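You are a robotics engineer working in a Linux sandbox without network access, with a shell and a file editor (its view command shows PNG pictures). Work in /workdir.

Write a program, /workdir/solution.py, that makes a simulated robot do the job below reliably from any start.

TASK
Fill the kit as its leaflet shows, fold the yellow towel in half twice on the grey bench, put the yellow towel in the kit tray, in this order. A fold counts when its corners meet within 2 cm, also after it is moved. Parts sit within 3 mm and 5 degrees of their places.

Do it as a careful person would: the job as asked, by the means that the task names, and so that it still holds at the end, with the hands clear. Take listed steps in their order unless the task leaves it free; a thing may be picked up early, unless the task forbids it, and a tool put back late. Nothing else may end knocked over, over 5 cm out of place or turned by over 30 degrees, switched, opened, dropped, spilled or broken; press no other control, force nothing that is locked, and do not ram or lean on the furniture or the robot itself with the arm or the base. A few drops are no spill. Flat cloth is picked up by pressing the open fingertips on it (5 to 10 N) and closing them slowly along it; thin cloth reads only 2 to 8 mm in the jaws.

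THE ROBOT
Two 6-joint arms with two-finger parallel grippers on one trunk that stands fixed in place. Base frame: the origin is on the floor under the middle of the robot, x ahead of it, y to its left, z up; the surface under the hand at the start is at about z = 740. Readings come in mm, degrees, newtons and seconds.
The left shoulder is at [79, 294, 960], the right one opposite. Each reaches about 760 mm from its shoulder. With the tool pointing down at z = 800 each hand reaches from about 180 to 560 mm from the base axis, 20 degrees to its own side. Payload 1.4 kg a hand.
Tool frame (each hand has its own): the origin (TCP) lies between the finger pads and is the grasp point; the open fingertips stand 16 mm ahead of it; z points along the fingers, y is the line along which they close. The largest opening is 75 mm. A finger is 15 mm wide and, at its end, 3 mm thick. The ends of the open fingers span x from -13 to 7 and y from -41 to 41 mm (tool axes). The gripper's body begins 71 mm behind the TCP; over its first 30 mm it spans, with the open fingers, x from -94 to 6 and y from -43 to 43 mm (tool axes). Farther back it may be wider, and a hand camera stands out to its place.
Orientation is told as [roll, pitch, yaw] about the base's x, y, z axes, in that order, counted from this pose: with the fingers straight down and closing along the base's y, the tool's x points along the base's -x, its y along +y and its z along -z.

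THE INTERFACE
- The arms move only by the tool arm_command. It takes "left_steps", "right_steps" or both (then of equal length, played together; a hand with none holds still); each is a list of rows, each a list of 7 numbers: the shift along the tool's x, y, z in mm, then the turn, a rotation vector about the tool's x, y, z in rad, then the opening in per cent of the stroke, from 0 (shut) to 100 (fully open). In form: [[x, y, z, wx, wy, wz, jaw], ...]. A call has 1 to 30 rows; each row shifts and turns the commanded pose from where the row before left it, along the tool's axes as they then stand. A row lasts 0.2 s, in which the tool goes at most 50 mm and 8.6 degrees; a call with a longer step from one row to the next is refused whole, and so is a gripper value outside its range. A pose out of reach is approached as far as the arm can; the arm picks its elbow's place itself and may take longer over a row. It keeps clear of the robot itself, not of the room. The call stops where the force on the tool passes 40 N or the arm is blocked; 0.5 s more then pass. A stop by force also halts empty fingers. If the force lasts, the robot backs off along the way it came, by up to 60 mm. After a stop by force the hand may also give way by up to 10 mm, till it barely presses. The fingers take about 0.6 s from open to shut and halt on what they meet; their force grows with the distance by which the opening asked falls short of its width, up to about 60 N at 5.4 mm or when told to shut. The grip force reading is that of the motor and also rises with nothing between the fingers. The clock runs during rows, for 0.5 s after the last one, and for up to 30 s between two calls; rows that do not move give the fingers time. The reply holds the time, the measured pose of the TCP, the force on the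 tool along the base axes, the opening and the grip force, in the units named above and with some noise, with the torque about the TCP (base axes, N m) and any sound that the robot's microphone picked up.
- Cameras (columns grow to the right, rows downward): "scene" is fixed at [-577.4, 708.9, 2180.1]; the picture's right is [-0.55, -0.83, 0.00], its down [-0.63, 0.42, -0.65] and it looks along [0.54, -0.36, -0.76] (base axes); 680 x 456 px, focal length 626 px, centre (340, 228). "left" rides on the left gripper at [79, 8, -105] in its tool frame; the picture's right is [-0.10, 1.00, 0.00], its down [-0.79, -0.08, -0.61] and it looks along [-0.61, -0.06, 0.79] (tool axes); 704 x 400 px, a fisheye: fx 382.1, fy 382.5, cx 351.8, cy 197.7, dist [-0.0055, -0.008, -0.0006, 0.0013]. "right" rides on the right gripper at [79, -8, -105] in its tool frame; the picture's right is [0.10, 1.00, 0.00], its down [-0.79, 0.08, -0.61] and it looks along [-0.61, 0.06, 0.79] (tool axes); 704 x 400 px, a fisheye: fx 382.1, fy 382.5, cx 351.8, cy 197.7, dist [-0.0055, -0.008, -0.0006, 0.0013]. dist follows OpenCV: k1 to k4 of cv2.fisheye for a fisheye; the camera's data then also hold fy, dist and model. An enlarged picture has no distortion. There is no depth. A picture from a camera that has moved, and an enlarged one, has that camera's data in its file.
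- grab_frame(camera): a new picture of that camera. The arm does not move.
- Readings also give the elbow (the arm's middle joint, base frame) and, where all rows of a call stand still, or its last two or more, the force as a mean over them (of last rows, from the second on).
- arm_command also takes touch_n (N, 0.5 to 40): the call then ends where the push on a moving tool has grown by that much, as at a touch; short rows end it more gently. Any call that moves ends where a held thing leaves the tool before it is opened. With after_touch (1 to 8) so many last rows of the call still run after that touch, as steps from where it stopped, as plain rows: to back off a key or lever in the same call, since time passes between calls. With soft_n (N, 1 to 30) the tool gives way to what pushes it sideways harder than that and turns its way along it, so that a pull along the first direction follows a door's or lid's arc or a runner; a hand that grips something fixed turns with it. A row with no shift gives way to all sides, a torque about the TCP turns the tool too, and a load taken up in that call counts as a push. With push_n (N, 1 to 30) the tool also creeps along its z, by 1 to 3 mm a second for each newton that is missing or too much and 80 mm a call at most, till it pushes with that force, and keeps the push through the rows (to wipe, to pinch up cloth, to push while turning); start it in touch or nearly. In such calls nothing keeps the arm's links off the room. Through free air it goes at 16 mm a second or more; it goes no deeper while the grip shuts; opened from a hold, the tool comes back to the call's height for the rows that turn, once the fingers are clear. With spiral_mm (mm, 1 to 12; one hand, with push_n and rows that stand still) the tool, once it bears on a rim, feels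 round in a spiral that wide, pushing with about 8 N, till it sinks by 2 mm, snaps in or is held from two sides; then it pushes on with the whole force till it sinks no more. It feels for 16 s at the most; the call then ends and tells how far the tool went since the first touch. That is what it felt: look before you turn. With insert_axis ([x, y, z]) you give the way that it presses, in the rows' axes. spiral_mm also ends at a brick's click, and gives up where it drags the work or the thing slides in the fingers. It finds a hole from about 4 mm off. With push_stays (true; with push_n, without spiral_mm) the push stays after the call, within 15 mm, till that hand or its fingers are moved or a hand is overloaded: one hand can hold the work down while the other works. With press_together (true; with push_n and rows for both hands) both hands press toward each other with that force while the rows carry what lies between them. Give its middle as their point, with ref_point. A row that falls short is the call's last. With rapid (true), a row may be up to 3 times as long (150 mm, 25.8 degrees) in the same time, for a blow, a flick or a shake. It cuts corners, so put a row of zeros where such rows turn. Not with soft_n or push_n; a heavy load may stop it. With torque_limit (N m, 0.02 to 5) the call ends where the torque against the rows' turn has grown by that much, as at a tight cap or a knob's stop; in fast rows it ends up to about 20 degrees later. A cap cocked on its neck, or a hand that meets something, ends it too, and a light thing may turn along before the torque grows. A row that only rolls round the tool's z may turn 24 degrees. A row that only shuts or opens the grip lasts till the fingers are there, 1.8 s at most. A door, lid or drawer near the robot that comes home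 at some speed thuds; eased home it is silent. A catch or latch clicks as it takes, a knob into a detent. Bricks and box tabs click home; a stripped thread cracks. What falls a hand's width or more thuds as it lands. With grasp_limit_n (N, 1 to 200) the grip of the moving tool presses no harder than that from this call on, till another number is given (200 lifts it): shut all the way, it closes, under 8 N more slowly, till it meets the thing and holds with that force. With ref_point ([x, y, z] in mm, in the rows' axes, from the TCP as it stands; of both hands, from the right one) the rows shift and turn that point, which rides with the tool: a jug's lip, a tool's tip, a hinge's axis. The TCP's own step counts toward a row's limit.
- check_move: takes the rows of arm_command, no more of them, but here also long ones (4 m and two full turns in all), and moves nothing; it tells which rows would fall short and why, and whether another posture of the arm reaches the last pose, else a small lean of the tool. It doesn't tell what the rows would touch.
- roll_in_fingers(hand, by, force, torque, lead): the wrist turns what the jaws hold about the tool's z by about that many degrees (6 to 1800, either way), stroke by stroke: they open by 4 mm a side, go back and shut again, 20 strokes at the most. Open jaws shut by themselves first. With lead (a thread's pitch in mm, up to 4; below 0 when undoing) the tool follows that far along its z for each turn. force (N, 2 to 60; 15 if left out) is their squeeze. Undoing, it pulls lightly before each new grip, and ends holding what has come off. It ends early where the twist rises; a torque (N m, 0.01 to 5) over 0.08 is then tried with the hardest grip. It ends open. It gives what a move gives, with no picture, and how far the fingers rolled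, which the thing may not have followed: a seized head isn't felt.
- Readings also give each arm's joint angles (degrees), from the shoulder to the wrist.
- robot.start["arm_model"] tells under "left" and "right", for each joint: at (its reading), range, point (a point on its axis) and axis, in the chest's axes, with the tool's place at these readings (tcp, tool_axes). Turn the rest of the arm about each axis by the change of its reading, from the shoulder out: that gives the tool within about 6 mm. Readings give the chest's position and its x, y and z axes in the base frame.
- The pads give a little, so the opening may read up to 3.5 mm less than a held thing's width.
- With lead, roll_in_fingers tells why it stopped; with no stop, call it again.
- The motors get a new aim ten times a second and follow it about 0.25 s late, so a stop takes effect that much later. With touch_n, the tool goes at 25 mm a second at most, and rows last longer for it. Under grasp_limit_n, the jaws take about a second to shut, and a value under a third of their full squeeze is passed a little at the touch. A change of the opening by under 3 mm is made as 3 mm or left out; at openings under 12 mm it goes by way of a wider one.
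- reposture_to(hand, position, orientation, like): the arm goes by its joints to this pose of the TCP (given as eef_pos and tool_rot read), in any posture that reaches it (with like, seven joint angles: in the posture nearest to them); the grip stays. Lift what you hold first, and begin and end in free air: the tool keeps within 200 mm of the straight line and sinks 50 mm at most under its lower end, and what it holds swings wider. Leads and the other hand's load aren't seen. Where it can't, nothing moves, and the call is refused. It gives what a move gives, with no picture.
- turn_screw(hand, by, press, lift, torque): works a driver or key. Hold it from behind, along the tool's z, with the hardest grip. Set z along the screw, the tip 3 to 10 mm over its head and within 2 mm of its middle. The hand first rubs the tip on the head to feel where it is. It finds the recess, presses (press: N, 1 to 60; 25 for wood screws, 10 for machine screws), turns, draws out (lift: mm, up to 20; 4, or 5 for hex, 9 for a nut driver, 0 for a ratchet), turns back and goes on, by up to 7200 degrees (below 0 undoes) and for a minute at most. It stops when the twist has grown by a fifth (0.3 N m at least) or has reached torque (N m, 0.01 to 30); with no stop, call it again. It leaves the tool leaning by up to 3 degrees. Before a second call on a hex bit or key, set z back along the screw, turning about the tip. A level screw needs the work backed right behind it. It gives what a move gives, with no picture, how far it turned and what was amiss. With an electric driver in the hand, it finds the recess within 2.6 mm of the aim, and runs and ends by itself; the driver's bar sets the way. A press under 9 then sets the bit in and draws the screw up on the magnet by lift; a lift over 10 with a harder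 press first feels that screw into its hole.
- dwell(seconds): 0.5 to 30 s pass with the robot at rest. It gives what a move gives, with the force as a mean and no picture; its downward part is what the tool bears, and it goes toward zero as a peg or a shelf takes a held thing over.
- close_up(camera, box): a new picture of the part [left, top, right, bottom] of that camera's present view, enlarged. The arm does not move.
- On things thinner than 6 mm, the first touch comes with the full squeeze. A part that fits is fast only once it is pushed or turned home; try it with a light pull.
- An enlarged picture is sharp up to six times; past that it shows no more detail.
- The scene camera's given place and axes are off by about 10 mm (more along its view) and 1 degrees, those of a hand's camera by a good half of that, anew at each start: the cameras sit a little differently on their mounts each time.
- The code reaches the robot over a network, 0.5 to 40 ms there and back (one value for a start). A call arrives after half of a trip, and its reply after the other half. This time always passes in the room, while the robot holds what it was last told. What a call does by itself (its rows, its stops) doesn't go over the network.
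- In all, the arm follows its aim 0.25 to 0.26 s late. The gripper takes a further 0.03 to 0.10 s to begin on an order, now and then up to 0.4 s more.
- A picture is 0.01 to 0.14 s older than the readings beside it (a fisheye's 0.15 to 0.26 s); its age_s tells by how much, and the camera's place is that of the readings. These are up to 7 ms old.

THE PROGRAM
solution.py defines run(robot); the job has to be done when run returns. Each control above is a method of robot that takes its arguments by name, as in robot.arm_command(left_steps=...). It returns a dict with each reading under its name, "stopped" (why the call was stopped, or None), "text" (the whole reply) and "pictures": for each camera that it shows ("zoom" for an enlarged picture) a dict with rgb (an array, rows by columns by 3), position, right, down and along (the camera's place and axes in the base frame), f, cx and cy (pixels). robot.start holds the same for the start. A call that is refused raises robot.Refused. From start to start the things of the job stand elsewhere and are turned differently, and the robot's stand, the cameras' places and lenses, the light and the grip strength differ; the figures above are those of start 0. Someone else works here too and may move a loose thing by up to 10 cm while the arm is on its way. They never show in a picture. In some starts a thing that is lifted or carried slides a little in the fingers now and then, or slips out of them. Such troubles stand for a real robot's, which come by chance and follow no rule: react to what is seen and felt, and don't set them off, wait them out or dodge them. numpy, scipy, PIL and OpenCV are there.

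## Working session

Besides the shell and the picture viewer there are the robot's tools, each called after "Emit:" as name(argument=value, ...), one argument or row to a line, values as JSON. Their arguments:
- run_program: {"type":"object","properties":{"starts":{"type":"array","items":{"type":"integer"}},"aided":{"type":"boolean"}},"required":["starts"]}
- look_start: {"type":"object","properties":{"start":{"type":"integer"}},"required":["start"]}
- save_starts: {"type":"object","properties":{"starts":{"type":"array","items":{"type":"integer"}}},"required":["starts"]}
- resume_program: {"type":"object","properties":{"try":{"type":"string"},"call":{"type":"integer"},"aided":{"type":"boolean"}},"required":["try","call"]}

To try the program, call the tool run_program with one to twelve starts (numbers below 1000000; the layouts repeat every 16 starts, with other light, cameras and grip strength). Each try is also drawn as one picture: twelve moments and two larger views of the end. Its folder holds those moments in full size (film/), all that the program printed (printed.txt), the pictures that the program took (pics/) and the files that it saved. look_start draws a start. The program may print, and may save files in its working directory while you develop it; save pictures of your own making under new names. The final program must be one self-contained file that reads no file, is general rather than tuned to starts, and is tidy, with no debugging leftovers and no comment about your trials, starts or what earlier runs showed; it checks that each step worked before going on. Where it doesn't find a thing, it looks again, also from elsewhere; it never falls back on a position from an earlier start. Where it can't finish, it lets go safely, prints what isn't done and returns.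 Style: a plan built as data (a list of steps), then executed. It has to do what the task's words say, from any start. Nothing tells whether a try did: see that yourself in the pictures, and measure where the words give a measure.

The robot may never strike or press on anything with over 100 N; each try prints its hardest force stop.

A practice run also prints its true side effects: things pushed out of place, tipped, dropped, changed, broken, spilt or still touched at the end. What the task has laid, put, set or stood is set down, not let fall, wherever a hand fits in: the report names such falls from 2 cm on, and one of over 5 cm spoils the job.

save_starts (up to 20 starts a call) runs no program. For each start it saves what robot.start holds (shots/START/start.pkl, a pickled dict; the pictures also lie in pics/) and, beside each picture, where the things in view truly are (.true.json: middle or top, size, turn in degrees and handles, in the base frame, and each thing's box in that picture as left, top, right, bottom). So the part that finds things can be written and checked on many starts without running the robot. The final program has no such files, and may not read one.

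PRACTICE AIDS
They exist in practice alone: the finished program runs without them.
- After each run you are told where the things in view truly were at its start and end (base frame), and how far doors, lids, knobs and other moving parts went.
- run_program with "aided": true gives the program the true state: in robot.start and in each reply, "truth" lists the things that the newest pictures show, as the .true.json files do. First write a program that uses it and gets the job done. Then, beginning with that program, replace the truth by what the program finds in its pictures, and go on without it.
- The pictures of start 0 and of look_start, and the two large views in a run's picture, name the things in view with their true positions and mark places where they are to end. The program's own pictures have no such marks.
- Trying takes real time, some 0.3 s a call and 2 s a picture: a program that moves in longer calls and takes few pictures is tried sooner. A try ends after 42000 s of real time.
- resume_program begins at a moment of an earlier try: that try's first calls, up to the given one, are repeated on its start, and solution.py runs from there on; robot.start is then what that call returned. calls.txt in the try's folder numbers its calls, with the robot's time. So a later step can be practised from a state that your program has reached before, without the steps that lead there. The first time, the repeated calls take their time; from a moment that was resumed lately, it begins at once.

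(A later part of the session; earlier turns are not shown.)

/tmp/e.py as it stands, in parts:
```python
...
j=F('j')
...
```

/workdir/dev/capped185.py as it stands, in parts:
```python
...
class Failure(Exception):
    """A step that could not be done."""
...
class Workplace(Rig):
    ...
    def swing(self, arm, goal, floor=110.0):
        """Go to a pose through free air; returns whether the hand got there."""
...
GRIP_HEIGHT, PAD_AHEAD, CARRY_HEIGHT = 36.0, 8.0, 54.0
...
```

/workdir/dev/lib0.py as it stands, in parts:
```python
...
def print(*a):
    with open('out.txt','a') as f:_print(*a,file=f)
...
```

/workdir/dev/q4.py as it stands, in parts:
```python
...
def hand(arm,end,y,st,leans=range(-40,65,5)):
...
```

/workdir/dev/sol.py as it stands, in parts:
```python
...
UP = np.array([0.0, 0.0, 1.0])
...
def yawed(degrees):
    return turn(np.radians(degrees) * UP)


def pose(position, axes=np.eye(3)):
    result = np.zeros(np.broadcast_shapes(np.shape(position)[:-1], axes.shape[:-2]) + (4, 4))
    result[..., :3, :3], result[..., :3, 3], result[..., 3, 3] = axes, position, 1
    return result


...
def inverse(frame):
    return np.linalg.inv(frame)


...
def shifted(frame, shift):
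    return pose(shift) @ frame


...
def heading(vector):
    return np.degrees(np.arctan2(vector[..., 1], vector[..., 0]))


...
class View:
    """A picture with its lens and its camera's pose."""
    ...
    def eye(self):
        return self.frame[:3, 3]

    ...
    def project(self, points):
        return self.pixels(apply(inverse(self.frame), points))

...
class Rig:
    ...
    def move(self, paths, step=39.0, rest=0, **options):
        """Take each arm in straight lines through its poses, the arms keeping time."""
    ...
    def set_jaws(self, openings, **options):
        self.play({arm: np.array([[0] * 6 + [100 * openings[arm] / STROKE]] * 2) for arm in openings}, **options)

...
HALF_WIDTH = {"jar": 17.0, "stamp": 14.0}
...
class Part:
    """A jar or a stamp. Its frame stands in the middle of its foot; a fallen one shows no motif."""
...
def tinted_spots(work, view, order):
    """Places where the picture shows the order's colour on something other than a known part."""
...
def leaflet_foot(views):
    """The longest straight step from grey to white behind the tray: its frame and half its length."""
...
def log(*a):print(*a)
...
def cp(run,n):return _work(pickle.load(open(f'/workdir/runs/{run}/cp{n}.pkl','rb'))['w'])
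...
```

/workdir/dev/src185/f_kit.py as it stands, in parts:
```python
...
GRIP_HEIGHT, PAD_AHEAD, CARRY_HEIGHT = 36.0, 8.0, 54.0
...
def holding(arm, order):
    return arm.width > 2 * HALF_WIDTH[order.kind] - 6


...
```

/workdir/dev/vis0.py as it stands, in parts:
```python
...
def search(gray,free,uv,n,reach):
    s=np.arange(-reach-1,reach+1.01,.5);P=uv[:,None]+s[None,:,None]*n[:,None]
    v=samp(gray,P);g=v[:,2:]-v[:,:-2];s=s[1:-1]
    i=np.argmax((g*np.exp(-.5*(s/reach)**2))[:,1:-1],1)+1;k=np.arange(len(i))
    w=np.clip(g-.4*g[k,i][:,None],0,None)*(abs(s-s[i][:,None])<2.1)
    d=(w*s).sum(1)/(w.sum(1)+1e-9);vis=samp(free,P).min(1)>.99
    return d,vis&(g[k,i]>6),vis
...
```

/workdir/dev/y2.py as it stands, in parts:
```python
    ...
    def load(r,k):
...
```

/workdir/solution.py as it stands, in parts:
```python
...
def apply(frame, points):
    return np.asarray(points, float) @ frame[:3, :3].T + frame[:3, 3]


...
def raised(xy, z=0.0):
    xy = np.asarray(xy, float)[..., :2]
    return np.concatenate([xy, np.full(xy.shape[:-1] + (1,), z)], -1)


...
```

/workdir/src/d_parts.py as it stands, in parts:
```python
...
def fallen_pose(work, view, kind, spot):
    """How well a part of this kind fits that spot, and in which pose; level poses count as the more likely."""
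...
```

View /workdir/dev/t1.png

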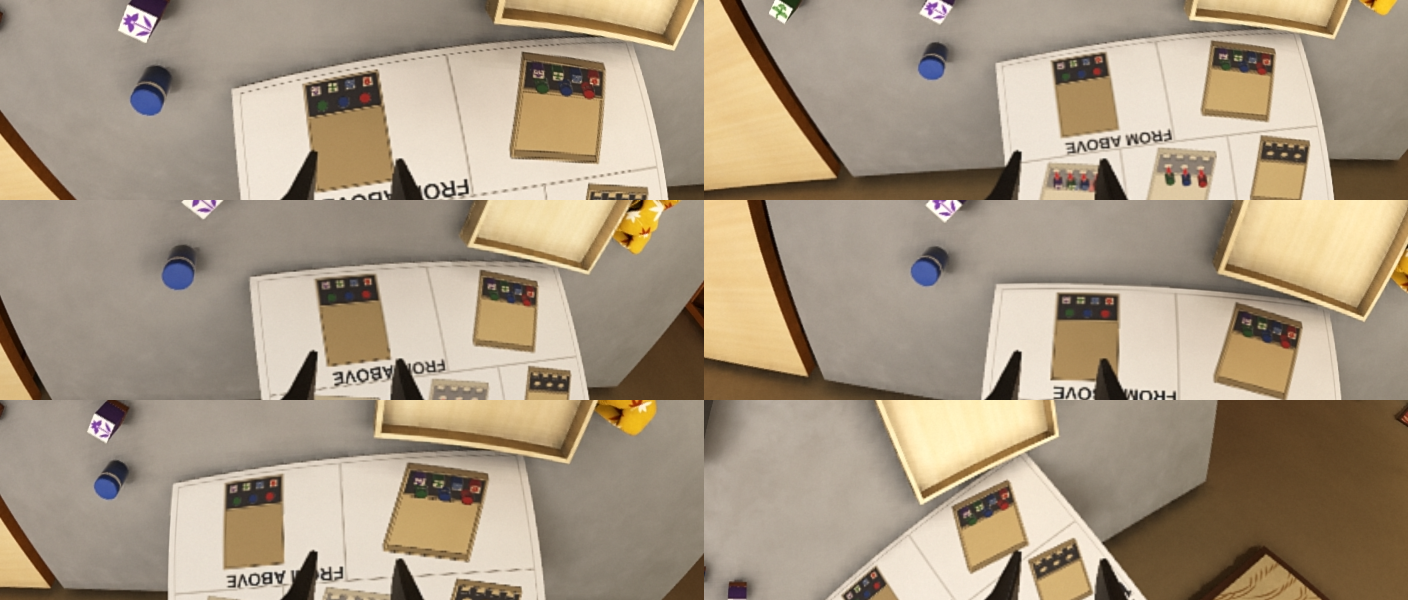

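```bash
cd /workdir && ./ed <<'EOF'
F('d').rep('''    log('fallen', spot, least, None if best is None else (best.middle, best.frame[:3, 2]))
    return best
''','''    return max(fits, key=lambda fit: fit[0])


def fallen_part(work, view, order, spot):
    """The part at that spot, however it lies, or None; a jar and a stamp of one colour are told apart by shape."""
    fits = {kind: fallen_pose(work, view, kind, spot) for kind in HALF_WIDTH}
    score, frame = fits[order.kind]
    least = max(0.48, *(rival - 0.05 for rival, _ in fits.values()))
    return Part(order.kind, order.tint, frame) if score > least else None
''')
F('f').rep('''def take(work, order, tool, spare):''','''def lift(work, order, tool):
    """Shut the fingers and rise; returns whether the part is in the hand. Anything narrower is left where it lies."""
    arm, opening = work.right, work.right.jaw
    work.set_jaws({arm: 0}, grasp_limit_n=40)
    gripped = holding(arm, order)
    if not gripped:
        work.set_jaws({arm: opening})
    work.move({arm: [shifted(tool, CARRY_HEIGHT * UP)]}, step=18)
    return gripped and holding(arm, order)


def take(work, order, tool, spare):''')
EOF
sed -n '/^def take/,/^def tray_near/p;/^def fish_out/,/^def next_transfer/p' src/f_kit.py | grep -n "" | sed -n '8,20p;30,50p'; cp solution.py /tmp/keep.py; ./mk.sh; cp /tmp/keep.py solution.py; cd dev; cat > y5.py <<'EOF'
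exec(open('sol.py').read())
import glob,json,re,time
for r in sorted(glob.glob('../runs/1[67][179]_start*')):
    f=sorted(glob.glob(r+'/cp*.pkl'),key=lambda f:int(re.search(r'cp(\d+)',f)[1]))
    if f and len(f)>3:print(int(r.split('start')[1])%16,pickle.load(open(f[3],'rb'))['w']['leaflet'][1],end='; ')
print()
def V(run,n,T):
    p=f'../runs/{run}/pics/{n}_right';j=json.load(open(p+'.json'));j['rgb']=cv2.imread(p+'.png')[...,::-1].copy();v=View(j);v.frame=inverse(T)@v.read_frame;return v
T=pose([279,-427,740],yawed(-45))@pose([-54,0,0])
for n in (107,111,117,124,131):
    f,h=leaflet_foot([V('185_start162',n,T)]);print(n,f[:2,3],round(heading(f[:3,0])),h)
C={int(re.search(r'cp(\d+)',f)[1]):pickle.load(open(f,'rb'))['k'] for f in glob.glob('../runs/179_start105/cp*.pkl')}
w=cp('179_start105',max(n for n in C if C[n]==6));w.parts={};w.filled=set();w.tray=np.eye(4)
red=max((o for o in w.orders if o.kind=='jar'),key=lambda o:o.tint[0]);T=pose([395,-55,740]);t=time.time()
for n in (181,216,237,375,383,401,420,429):
    v=V('185_start137',n,T)
    for s in tinted_spots(w,v,red)[:2]:
        print(n,(v.project(s)*200/704).round(),{k:round(float(fallen_pose(w,v,k,s)[0]),2) for k in HALF_WIDTH},round(time.time()-t),flush=True)
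EOF
timeout 80 python3 y5.py
```

```text
8:        return False
9:    work.move({arm: [drawn_back(tool, 0.65), shifted(tool, 1.5 * UP)]}, step=10, rest=1)
10:    work.settle({arm: tool}, 3, 2)
11:    work.set_jaws({arm: 0}, grasp_limit_n=40)
12:    work.move({arm: [shifted(tool, CARRY_HEIGHT * UP)]}, step=18)
13:    if holding(arm, order):
14:        del work.parts[order]
15:    return holding(arm, order)
16:
17:
18:def tray_near(work, view):
19:def fish_out(work, order):
20:    """Take a part that gives no proper grip as it comes between the wide open fingers, and lay it on the bench."""
30:        raise Failure(f"a {order.kind} cannot be gripped")
31:    arm.jaw = STROKE
32:    if work.swing(arm, shifted(tool, CARRY_HEIGHT * UP), GRIP_HEIGHT + CARRY_HEIGHT):
33:        work.move({arm: [tool]}, step=6, touch_n=10)
34:        work.set_jaws({arm: 0}, grasp_limit_n=40)
35:        work.move({arm: [shifted(tool, CARRY_HEIGHT * UP)]}, step=18)
36:    if holding(arm, order):
37:        goal = place @ inverse(hold)
38:        work.swing(arm, at_height(goal, CARRY_HEIGHT), GRIP_HEIGHT + CARRY_HEIGHT)
39:        work.move({arm: [at_height(goal, PART_HEIGHT / 2)]}, step=4, touch_n=8)
40:        work.set_jaws({arm: STROKE})
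41:        work.move({arm: [at_height(goal, GRIP_HEIGHT + CARRY_HEIGHT)]}, step=15)
42:    find_parts(work, [order])
43:
44:
45:def next_transfer(work, pending):
0 216.0; 1 216.0; 3 218.0; 4 216.0; 5 216.0; 6 218.0; 7 214.0; 8 216.0; 9 214.0; 10 218.0; 13 214.0; 11 214.0; 12 216.0; 14 212.0; 15 216.0; 0 216.0; 1 216.0; 2 202.0; 3 216.0; 4 216.0; 5 216.0; 6 212.0; 2 196.0; 2 214.0; 2 200.0; 7 216.0; 8 216.0; 9 216.0; 10 214.0; 11 206.0; 12 216.0; 13 214.0; 14 216.0; 15 214.0; 0 216.0; 4 214.0; 5 216.0; 6 220.0; 7 216.0; 8 214.0; 9 214.0; 12 220.0; 14 214.0; 15 216.0; 1 216.0; 2 204.0; 3 216.0; 
107 [219.7  65.2] 9 190.0
111 [212.9  57.3] 9 186.0
117 [201.4  75.3] 8 188.0
124 [215.   69.1] 9 198.0
131 [227.9  57.1] 10 194.0
181 [149.  34.] {'jar': 0.64, 'stamp': 0.58} 1
181 [186.  59.] {'jar': 0.58, 'stamp': 0.64} 1
216 [173.  37.] {'jar': 0.51, 'stamp': 0.71} 2
237 [169.  53.] {'jar': 0.51, 'stamp': 0.6} 2
375 [156.  36.] {'jar': 0.5, 'stamp': 0.64} 3
383 [159.  87.] {'jar': 0.54, 'stamp': 0.67} 3
383 [150.  36.] {'jar': 0.7, 'stamp': 0.68} 4
401 [147.  24.] {'jar': 0.53, 'stamp': 0.69} 4
420 [162.  40.] {'jar': 0.5, 'stamp': 0.68} 5
420 [83. 12.] {'jar': 0.37, 'stamp': 0.4} 5
429 [41. 31.] {'jar': 0.53, 'stamp': 0.66} 5
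429 [144.  18.] {'jar': 0.64, 'stamp': 0.59} 6
```

```bash
cd /workdir && ./ed <<'EOF'
F('d').rep('for kind in HALF_WIDTH}\n    score, frame','for kind in {loose.kind for loose in [order, *work.parts]}}\n    score, frame')
F('d').rep('rival - 0.05','rival - 0.04')
F('f').rep('''    work.set_jaws({arm: 0}, grasp_limit_n=40)
    work.move({arm: [shifted(tool, CARRY_HEIGHT * UP)]}, step=18)
    if holding(arm, order):
        del work.parts[order]
    return holding(arm, order)
''','''    if not lift(work, order, tool):
        return False
    del work.parts[order]
    return True
''')
F('f').rep('''    if work.swing(arm, shifted(tool, CARRY_HEIGHT * UP), GRIP_HEIGHT + CARRY_HEIGHT):
        work.move({arm: [tool]}, step=6, touch_n=10)
        work.set_jaws({arm: 0}, grasp_limit_n=40)
        work.move({arm: [shifted(tool, CARRY_HEIGHT * UP)]}, step=18)
    if holding(arm, order):
''','''    arrived = work.swing(arm, shifted(tool, CARRY_HEIGHT * UP), GRIP_HEIGHT + CARRY_HEIGHT)
    if arrived:
        work.move({arm: [tool]}, step=6, touch_n=10)
    if arrived and lift(work, order, tool):
''')
F('e').rep('''            work.leaflet = foot, half_width
            return
    raise Failure("the leaflet was not found")
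''','''            break
    if half_width < 160:
        raise Failure("the leaflet was not found")
    # The tray may hide the end of the foot that is nearer to it.
    hidden, side = max(205 - half_width, 0), np.sign((inverse(foot) @ work.tray)[1, 3])
    work.leaflet = foot @ pose([0, side * hidden, 0]), half_width + hidden
''')
EOF
python3 strip.py solution.py; cp solution.py dev/clean186.py; diff dev/clean185.py dev/clean186.py; grep -n "\.jaw\b" solution.py | cut -c1-130
sed -n '/^import time$/,$p' dev/capped185.py | sed 's/3300/1150/' | (echo; echo; cat) >> solution.py; python3 -m py_compile solution.py && tail -14 solution.py | head -4; stat -c '%y %n' runs/185_start{162,128,133,135}/printed.txt
```

```text
unused in parts_in {'eye'}
unused in fit_part {'eye'}
undefined set()
2571 lines; over 120: 0 longest 120 ; dbg []
1165,1167c1165,1167
< def fallen_part(work, view, order, spot):
<     """The part at that spot, however it lies, or None; level poses count as more likely than tilted ones."""
<     kind, coarse, fine = order.kind, contrasts(view, 2.0), contrasts(view)
---
> def fallen_pose(work, view, kind, spot):
>     """How well a part of this kind fits that spot, and in which pose; level poses count as the more likely."""
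>     coarse, fine = contrasts(view, 2.0), contrasts(view)
1182c1182
<     best, least = None, 0.48
---
>     fits = []
1187,1189c1187,1196
<         if scores.max() > least:
<             best, least = Part(kind, order.tint, frames[np.argmax(scores)]), scores.max()
<     return best
---
>         fits.append((scores.max(), frames[np.argmax(scores)]))
>     return max(fits, key=lambda fit: fit[0])
> 
> 
> def fallen_part(work, view, order, spot):
>     """The part at that spot, however it lies, or None; a jar and a stamp of one colour are told apart by shape."""
>     fits = {kind: fallen_pose(work, view, kind, spot) for kind in {loose.kind for loose in [order, *work.parts]}}
>     score, frame = fits[order.kind]
>     least = max(0.48, *(rival - 0.04 for rival, _ in fits.values()))
>     return Part(order.kind, order.tint, frame) if score > least else None
1257,1259c1264,1269
<             work.leaflet = foot, half_width
<             return
<     raise Failure("the leaflet was not found")
---
>             break
>     if half_width < 160:
>         raise Failure("the leaflet was not found")
>     # The tray may hide the end of the foot that is nearer to it.
>     hidden, side = max(205 - half_width, 0), np.sign((inverse(foot) @ work.tray)[1, 3])
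>     work.leaflet = foot @ pose([0, side * hidden, 0]), half_width + hidden
1445a1456,1466
> def lift(work, order, tool):
>     """Shut the fingers and rise; returns whether the part is in the hand. Anything narrower is left where it lies."""
>     arm, opening = work.right, work.right.jaw
>     work.set_jaws({arm: 0}, grasp_limit_n=40)
>     gripped = holding(arm, order)
>     if not gripped:
>         work.set_jaws({arm: opening})
>     work.move({arm: [shifted(tool, CARRY_HEIGHT * UP)]}, step=18)
>     return gripped and holding(arm, order)
> 
> 
1456,1460c1477,1480
<     work.set_jaws({arm: 0}, grasp_limit_n=40)
<     work.move({arm: [shifted(tool, CARRY_HEIGHT * UP)]}, step=18)
<     if holding(arm, order):
<         del work.parts[order]
<     return holding(arm, order)
---
>     if not lift(work, order, tool):
>         return False
>     del work.parts[order]
>     return True
1570c1590,1591
<     if work.swing(arm, shifted(tool, CARRY_HEIGHT * UP), GRIP_HEIGHT + CARRY_HEIGHT):
---
>     arrived = work.swing(arm, shifted(tool, CARRY_HEIGHT * UP), GRIP_HEIGHT + CARRY_HEIGHT)
>     if arrived:
1572,1574c1593
<         work.set_jaws({arm: 0}, grasp_limit_n=40)
<         work.move({arm: [shifted(tool, CARRY_HEIGHT * UP)]}, step=18)
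<     if holding(arm, order):
---
>     if arrived and lift(work, order, tool):
250:        self.jaw = STROKE
453:            arm.jaw = values[-1, 6] * STROKE / 100
464:        jaws = openings or {arm: [arm.jaw] * count for arm in paths}
907:    arm.jaw = opening
1458:    arm, opening = work.right, work.right.jaw
1470:    arm.jaw = 2 * HALF_WIDTH[order.kind] + spare
1551:            arm.jaw = width + JAW_SPARE
1589:    arm.jaw = STROKE
1973:        arm.jaw = opening
2004:    count, paths, openings = int(max(abs(arm.jaw - opening) for arm in arms) / 4.4) + 1, {}, {}
2008:        openings[arm] = [*np.linspace(arm.jaw, opening, count)[1:], opening, opening]
2009:        paths[arm] = [shifted(arm.aim, (arm.jaw - jaw) / 2 * way) for jaw in openings[arm]]
2416:    arm.jaw = 40

def run(robot, whole_job=run, call=Workplace.call):
    end = time.time() + 1150

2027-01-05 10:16:29.867250186 +0000 runs/185_start162/printed.txt
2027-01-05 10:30:38.183502630 +0000 runs/185_start128/printed.txt
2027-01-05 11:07:18.111361597 +0000 runs/185_start133/printed.txt
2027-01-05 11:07:39.759362388 +0000 runs/185_start135/printed.txt
```

Emit:
run_program(
  starts=[162,137,144,157,155],
)

```text
start 162: the program ran to its end; ended at 744 s after 340 calls; force stops 0; side effects: kit towel is still touched; picture: runs/186_start162/film.png
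truly, at the start (base frame, mm): red plum stamp middle [108.0, -607.0, 760.0], turned -100.0 degrees; blue wave stamp middle [163.0, -573.0, 760.0], turned -99.0 degrees; green pine stamp middle [55.0, -700.0, 760.0], turned -9.0 degrees; purple iris stamp middle [230.0, -596.0, 760.0], turned 93.0 degrees; red ink jar middle [49.0, -541.0, 760.0], turned 155.0 degrees; blue ink jar middle [270.0, -676.0, 760.0], turned 75.0 degrees; green ink jar middle [122.0, -505.0, 760.0], turned -170.0 degrees; yellow towel middle [475.0, -167.0, 760.0], its own corners [[499.0, -188.0, 742.0], [404.0, -223.0, 752.0], [433.0, -208.0, 785.0], [522.0, -24.0, 741.0]], 28% lying open; grey bench top [470.0, -357.0, 740.0], turned 45.0 degrees; kit tray top [279.0, -427.0, 745.0], turned 45.0 degrees; kit tray middle [240.0, -389.0, 753.0], turned -135.0 degrees
truly, at the end (base frame, mm): red plum stamp middle [-35.0, -496.0, 765.0], turned -136.0 degrees; blue wave stamp middle [-72.0, -532.0, 765.0], turned -136.0 degrees; green pine stamp middle [-109.0, -568.0, 765.0], turned -136.0 degrees; purple iris stamp middle [-148.0, -604.0, 765.0], turned -136.0 degrees; red ink jar middle [-9.0, -542.0, 765.0], turned 148.0 degrees; blue ink jar middle [-55.0, -587.0, 765.0], turned 113.0 degrees; green ink jar middle [-102.0, -630.0, 765.0], turned -161.0 degrees; yellow towel middle [580.0, 19.0, 750.0], its own corners [[484.0, -35.0, 769.0], [514.0, -78.0, 741.0], [713.0, 72.0, 788.0], [666.0, 35.0, 741.0]], 29% lying open; grey bench top [470.0, -357.0, 740.0], turned 45.0 degrees; kit tray top [41.0, -686.0, 745.0], turned 44.0 degrees; kit tray middle [3.0, -647.0, 753.0], turned -136.0 degrees; kit leaflet middle [543.0, -526.0, 873.0], turned -126.0 degrees
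CUT OFF by the practice time limit; the job is not done.

start 137: the program ran to its end; ended at 745 s after 350 calls; force stops 0; side effects: kit towel is still touched; picture: runs/186_start137/film.png
truly, at the start (base frame, mm): red plum stamp middle [506.0, -339.0, 760.0], turned -142.0 degrees; blue wave stamp middle [296.0, -207.0, 760.0], turned 104.0 degrees; green pine stamp middle [530.0, -241.0, 760.0], turned 134.0 degrees; purple iris stamp middle [349.0, -208.0, 760.0], turned -15.0 degrees; red ink jar middle [324.0, -272.0, 760.0], turned -88.0 degrees; blue ink jar middle [428.0, -254.0, 760.0], turned 73.0 degrees; green ink jar middle [313.0, -339.0, 760.0], turned -12.0 degrees; yellow towel middle [367.0, 284.0, 762.0], its own corners [[390.0, 289.0, 741.0], [382.0, 202.0, 741.0], [358.0, 213.0, 796.0], [301.0, 408.0, 741.0]], 28% lying open; grey bench top [535.0, 130.0, 740.0], turned 90.0 degrees; kit tray top [449.0, -55.0, 745.0], turned 90.0 degrees; kit tray middle [395.0, -55.0, 753.0], turned -90.0 degrees; kit leaflet middle [728.0, -31.0, 873.0], turned -99.0 degrees
truly, at the end (base frame, mm): red plum stamp middle [267.0, -315.0, 765.0], turned -90.0 degrees; blue wave stamp middle [267.0, -367.0, 765.0], turned -90.0 degrees; green pine stamp middle [267.0, -420.0, 765.0], turned -90.0 degrees; purple iris stamp middle [266.0, -473.0, 765.0], turned -90.0 degrees; red ink jar middle [318.0, -329.0, 765.0], turned 2.0 degrees; blue ink jar middle [318.0, -393.0, 765.0], turned -2.0 degrees; green ink jar middle [317.0, -458.0, 765.0], turned -13.0 degrees; yellow towel middle [448.0, 75.0, 747.0], its own corners [[547.0, -93.0, 741.0], [299.0, 40.0, 741.0], [375.0, 144.0, 742.0], [592.0, 212.0, 741.0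]], 62% lying open; grey bench top [535.0, 130.0, 740.0], turned 90.0 degrees; kit tray top [457.0, -394.0, 745.0], turned 90.0 degrees; kit leaflet middle [728.0, -31.0, 873.0], turned -99.0 degrees; kit tray middle [403.0, -394.0, 753.0], turned -90.0 degrees
CUT OFF by the practice time limit; the job is not done.

start 144: the program ran to its end; ended at 658 s after 312 calls; force stops 0; side effects: kit towel is still touched; picture: runs/186_start144/film.png
truly, at the start (base frame, mm): red plum stamp middle [372.0, -189.0, 760.0], turned 6.0 degrees; blue wave stamp middle [398.0, -303.0, 760.0], turned 167.0 degrees; green pine stamp middle [606.0, -168.0, 760.0], turned 37.0 degrees; purple iris stamp middle [316.0, -292.0, 760.0], turned 147.0 degrees; red ink jar middle [464.0, -340.0, 760.0], turned 137.0 degrees; blue ink jar middle [444.0, -231.0, 760.0], turned 59.0 degrees; green ink jar middle [509.0, -223.0, 760.0], turned 87.0 degrees; yellow towel middle [476.0, 320.0, 761.0], its own corners [[503.0, 335.0, 741.0], [512.0, 238.0, 748.0], [498.0, 262.0, 789.0], [377.0, 364.0, 741.0]], 28% lying open; grey bench top [585.0, 180.0, 740.0], turned 90.0 degrees; kit tray top [499.0, -5.0, 745.0], turned 90.0 degrees; kit tray middle [445.0, -5.0, 753.0], turned -90.0 degrees
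truly, at the end (base frame, mm): red plum stamp middle [315.0, -277.0, 765.0], turned -90.0 degrees; blue wave stamp middle [315.0, -329.0, 765.0], turned -90.0 degrees; green pine stamp middle [315.0, -381.0, 765.0], turned -90.0 degrees; purple iris stamp middle [313.0, -433.0, 765.0], turned -90.0 degrees; red ink jar middle [365.0, -292.0, 765.0], turned -101.0 degrees; blue ink jar middle [366.0, -355.0, 765.0], turned -64.0 degrees; green ink jar middle [365.0, -419.0, 765.0], turned 161.0 degrees; yellow towel middle [474.0, 290.0, 750.0], its own corners [[423.0, 399.0, 741.0], [519.0, 309.0, 741.0], [439.0, 116.0, 778.0], [422.0, 260.0, 741.0]], 36% lying open; grey bench top [585.0, 180.0, 740.0], turned 90.0 degrees; kit tray top [504.0, -357.0, 745.0], turned 90.0 degrees; kit leaflet middle [786.0, 47.0, 873.0], turned -83.0 degrees
CUT OFF by the practice time limit; the job is not done.

start 157: the program ran to its end; ended at 742 s after 345 calls; force stops 0; side effects: kit towel is still touched; picture: runs/186_start157/film.png
truly, at the start (base frame, mm): red plum stamp middle [718.0, -157.0, 760.0], turned -113.0 degrees; blue wave stamp middle [350.0, -208.0, 760.0], turned 11.0 degrees; green pine stamp middle [687.0, -242.0, 760.0], turned -31.0 degrees; purple iris stamp middle [463.0, -268.0, 760.0], turned -54.0 degrees; red ink jar middle [564.0, -260.0, 760.0], turned 40.0 degrees; blue ink jar middle [495.0, -369.0, 760.0], turned 31.0 degrees; green ink jar middle [362.0, -284.0, 760.0], turned -12.0 degrees; yellow towel middle [428.0, 282.0, 761.0], its own corners [[457.0, 287.0, 741.0], [433.0, 187.0, 755.0], [425.0, 209.0, 794.0], [332.0, 401.0, 741.0]], 28% lying open; grey bench top [585.0, 130.0, 740.0],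 turned 90.0 degrees; kit tray top [499.0, -55.0, 745.0], turned 90.0 degrees; kit tray middle [445.0, -55.0, 753.0], turned -90.0 degrees
truly, at the end (base frame, mm): red plum stamp middle [314.0, -316.0, 765.0], turned -90.0 degrees; blue wave stamp middle [313.0, -368.0, 765.0], turned -90.0 degrees; green pine stamp middle [313.0, -420.0, 765.0], turned -90.0 degrees; purple iris stamp middle [311.0, -473.0, 765.0], turned -91.0 degrees; red ink jar middle [364.0, -331.0, 765.0], turned 145.0 degrees; blue ink jar middle [364.0, -394.0, 765.0], turned 134.0 degrees; green ink jar middle [364.0, -459.0, 765.0], turned -14.0 degrees; yellow towel middle [462.0, 46.0, 746.0], its own corners [[573.0, -118.0, 744.0], [342.0, -102.0, 741.0], [379.0, 224.0, 741.0], [526.0, 189.0, 747.0]], 67% lying open; grey bench top [585.0, 130.0, 740.0], turned 90.0 degrees; kit tray top [503.0, -396.0, 745.0], turned 90.0 degrees; kit tray middle [449.0, -396.0, 753.0], turned -90.0 degrees; kit leaflet middle [816.0, 95.0, 873.0], turned -89.0 degrees
CUT OFF by the practice time limit; the job is not done.

start 155: the program ran to its end; ended at 824 s after 366 calls; force stops 0; side effects: none; picture: runs/186_start155/film.png
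truly, at the start (base frame, mm): red plum stamp middle [572.0, -308.0, 760.0], turned -174.0 degrees; blue wave stamp middle [640.0, -223.0, 760.0], turned 39.0 degrees; green pine stamp middle [423.0, -368.0, 760.0], turned 5.0 degrees; purple iris stamp middle [440.0, -275.0, 760.0], turned 78.0 degrees; red ink jar middle [360.0, -236.0, 760.0], turned 90.0 degrees; blue ink jar middle [669.0, -369.0, 760.0], turned 170.0 degrees; green ink jar middle [510.0, -262.0, 760.0], turned -135.0 degrees; yellow towel middle [483.0, 264.0, 761.0], its own corners [[507.0, 295.0, 741.0], [511.0, 177.0, 745.0], [497.0, 196.0, 800.0], [372.0, 349.0, 741.0]], 26% lying open; grey bench top [635.0, 130.0, 740.0], turned 90.0 degrees; kit tray top [549.0, -55.0, 745.0], turned 90.0 degrees; kit tray middle [495.0, -55.0, 753.0], turned -90.0 degrees
truly, at the end (base frame, mm): red plum stamp middle [363.0, -318.0, 765.0], turned -90.0 degrees; blue wave stamp middle [363.0, -370.0, 765.0], turned -90.0 degrees; green pine stamp middle [363.0, -422.0, 765.0], turned -90.0 degrees; purple iris stamp middle [362.0, -474.0, 765.0], turned -90.0 degrees; red ink jar middle [413.0, -332.0, 765.0], turned 14.0 degrees; blue ink jar middle [414.0, -396.0, 765.0], turned -179.0 degrees; green ink jar middle [413.0, -460.0, 765.0], turned -154.0 degrees; yellow towel middle [479.0, 42.0, 742.0], its own corners [[629.0, -132.0, 741.0], [321.0, -121.0, 743.0], [327.0, 213.0, 741.0], [644.0, 204.0, 741.0]], 99% lying open; grey bench top [635.0, 130.0, 740.0], turned 90.0 degrees; kit tray top [553.0, -397.0, 745.0], turned 90.0 degrees; kit tray middle [499.0, -397.0, 753.0], turned -90.0 degrees
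Trouble in the step 'smooth the towel': the towel does not lie flat.
CUT OFF by the practice time limit; the job is not done.
```

```bash
cd /workdir && cp solution.py dev/capped186.py && cp dev/clean186.py solution.py && python3 -m py_compile solution.py && tail -5 solution.py && grep -c "OutOfTime\|import time\|open(\"\|pickle" solution.py
```

```text
def run(robot):
    work = Workplace(robot)
    undone = execute(work, JOB) + execute(work, TIDYING)
    print("Not done: " + "; ".join(step.task for step in undone) if undone else "The job is done.")
0
```

```bash
cd /workdir && python3 - <<'EOF'
import numpy as np,solution as S
D={127:([551,-108,91],[[359,-33],[360,-84],[361,-136],[361,-188],[411,-46],[413,-109],[412,-174]],[[616,-27,746],[612,-22,747],[614,-23,748],[616,-31,751]]),
128:([503,-8,90],[[312,69],[313,17],[313,-35],[312,-87],[364,55],[364,-8],[363,-72]],[[573,56,746],[572,63,747],[575,63,748],[570,61,758]]),
129:([454,-8,89],[[264,71],[263,20],[316,58],[314,-5],[315,-71]],[[537,54,746],[531,63,746],[527,63,749],[533,59,751]]),
131:([445,-154,92],[[252,-81],[254,-134],[255,-186],[256,-238],[304,-94],[305,-158],[307,-222]],[[516,-79,746],[512,-74,747],[513,-74,749],[503,-84,751]]),
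132:([447,-107,91],[[256,-33],[257,-85],[258,-137],[258,-189],[308,-47],[308,-110],[309,-175]],[[510,-27,746],[504,-19,746],[509,-19,748],[512,-26,753]]),
134:([496,-207,91],[[305,-133],[306,-185],[307,-237],[308,-290],[356,-146],[358,-210],[358,-274]],[[575,-147,751],[577,-152,746],[575,-143,746],[572,-143,751]]),
138:([498,-157,91],[[306,-82],[307,-133],[308,-186],[309,-238],[358,-94],[358,-158],[361,-224]],[[573,-93,746],[567,-81,746],[570,-80,748],[569,-81,749]]),
139:([553,-57,90],[[363,21],[364,-31],[363,-83],[362,-135],[415,7],[415,-57],[413,-121]],[[615,13,746],[607,29,748],[612,30,750],[612,23,751]])}
P=np.array([m[:2] for _,m in S.POCKETS],float)
for k,(t,p,c) in D.items():
    T=S.pose([t[0],t[1],0],S.yawed(t[2]-90))@S.pose([-54,0,0]);q=S.apply(S.inverse(T),S.raised(np.array(p,float)))[:,:2];c=np.array(c,float)
    print(k,'parts off by at most %.1f'%np.linalg.norm(q[:,None]-P,axis=2).min(1).max(),'corners %.1f'%np.linalg.norm(c[:,None]-c,axis=2).max())
EOF
cmp solution.py dev/clean186.py && echo clean
```

```text
127 parts off by at most 1.9 corners 10.6
128 parts off by at most 1.4 corners 13.3
129 parts off by at most 2.7 corners 13.8
131 parts off by at most 1.9 corners 14.8
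132 parts off by at most 1.9 corners 12.7
134 parts off by at most 1.8 corners 11.4
138 parts off by at most 1.8 corners 13.5
139 parts off by at most 1.0 corners 18.0
clean
```

View /workdir/runs/185_start129/film.png

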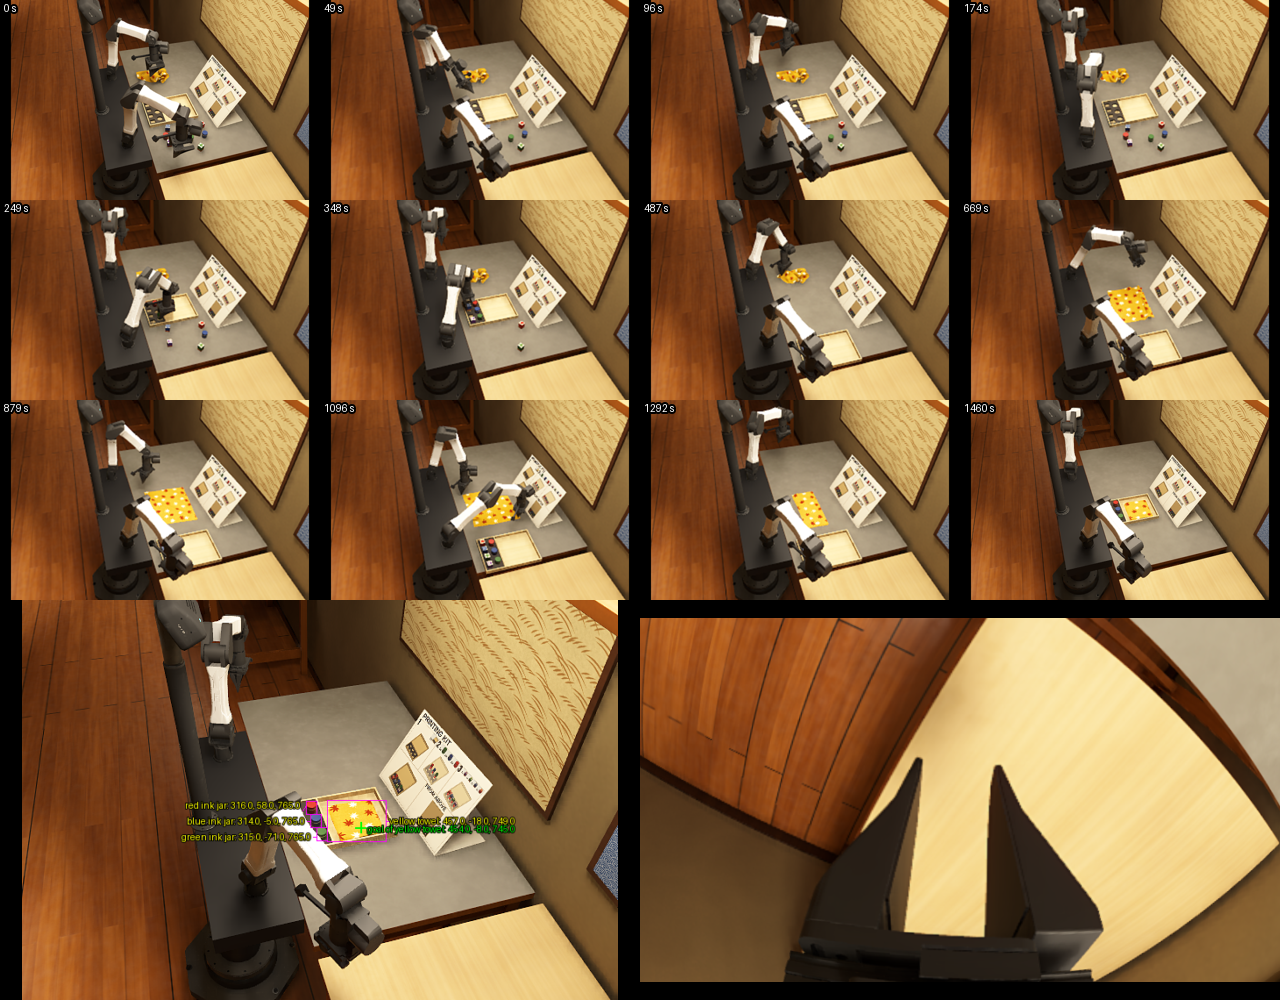

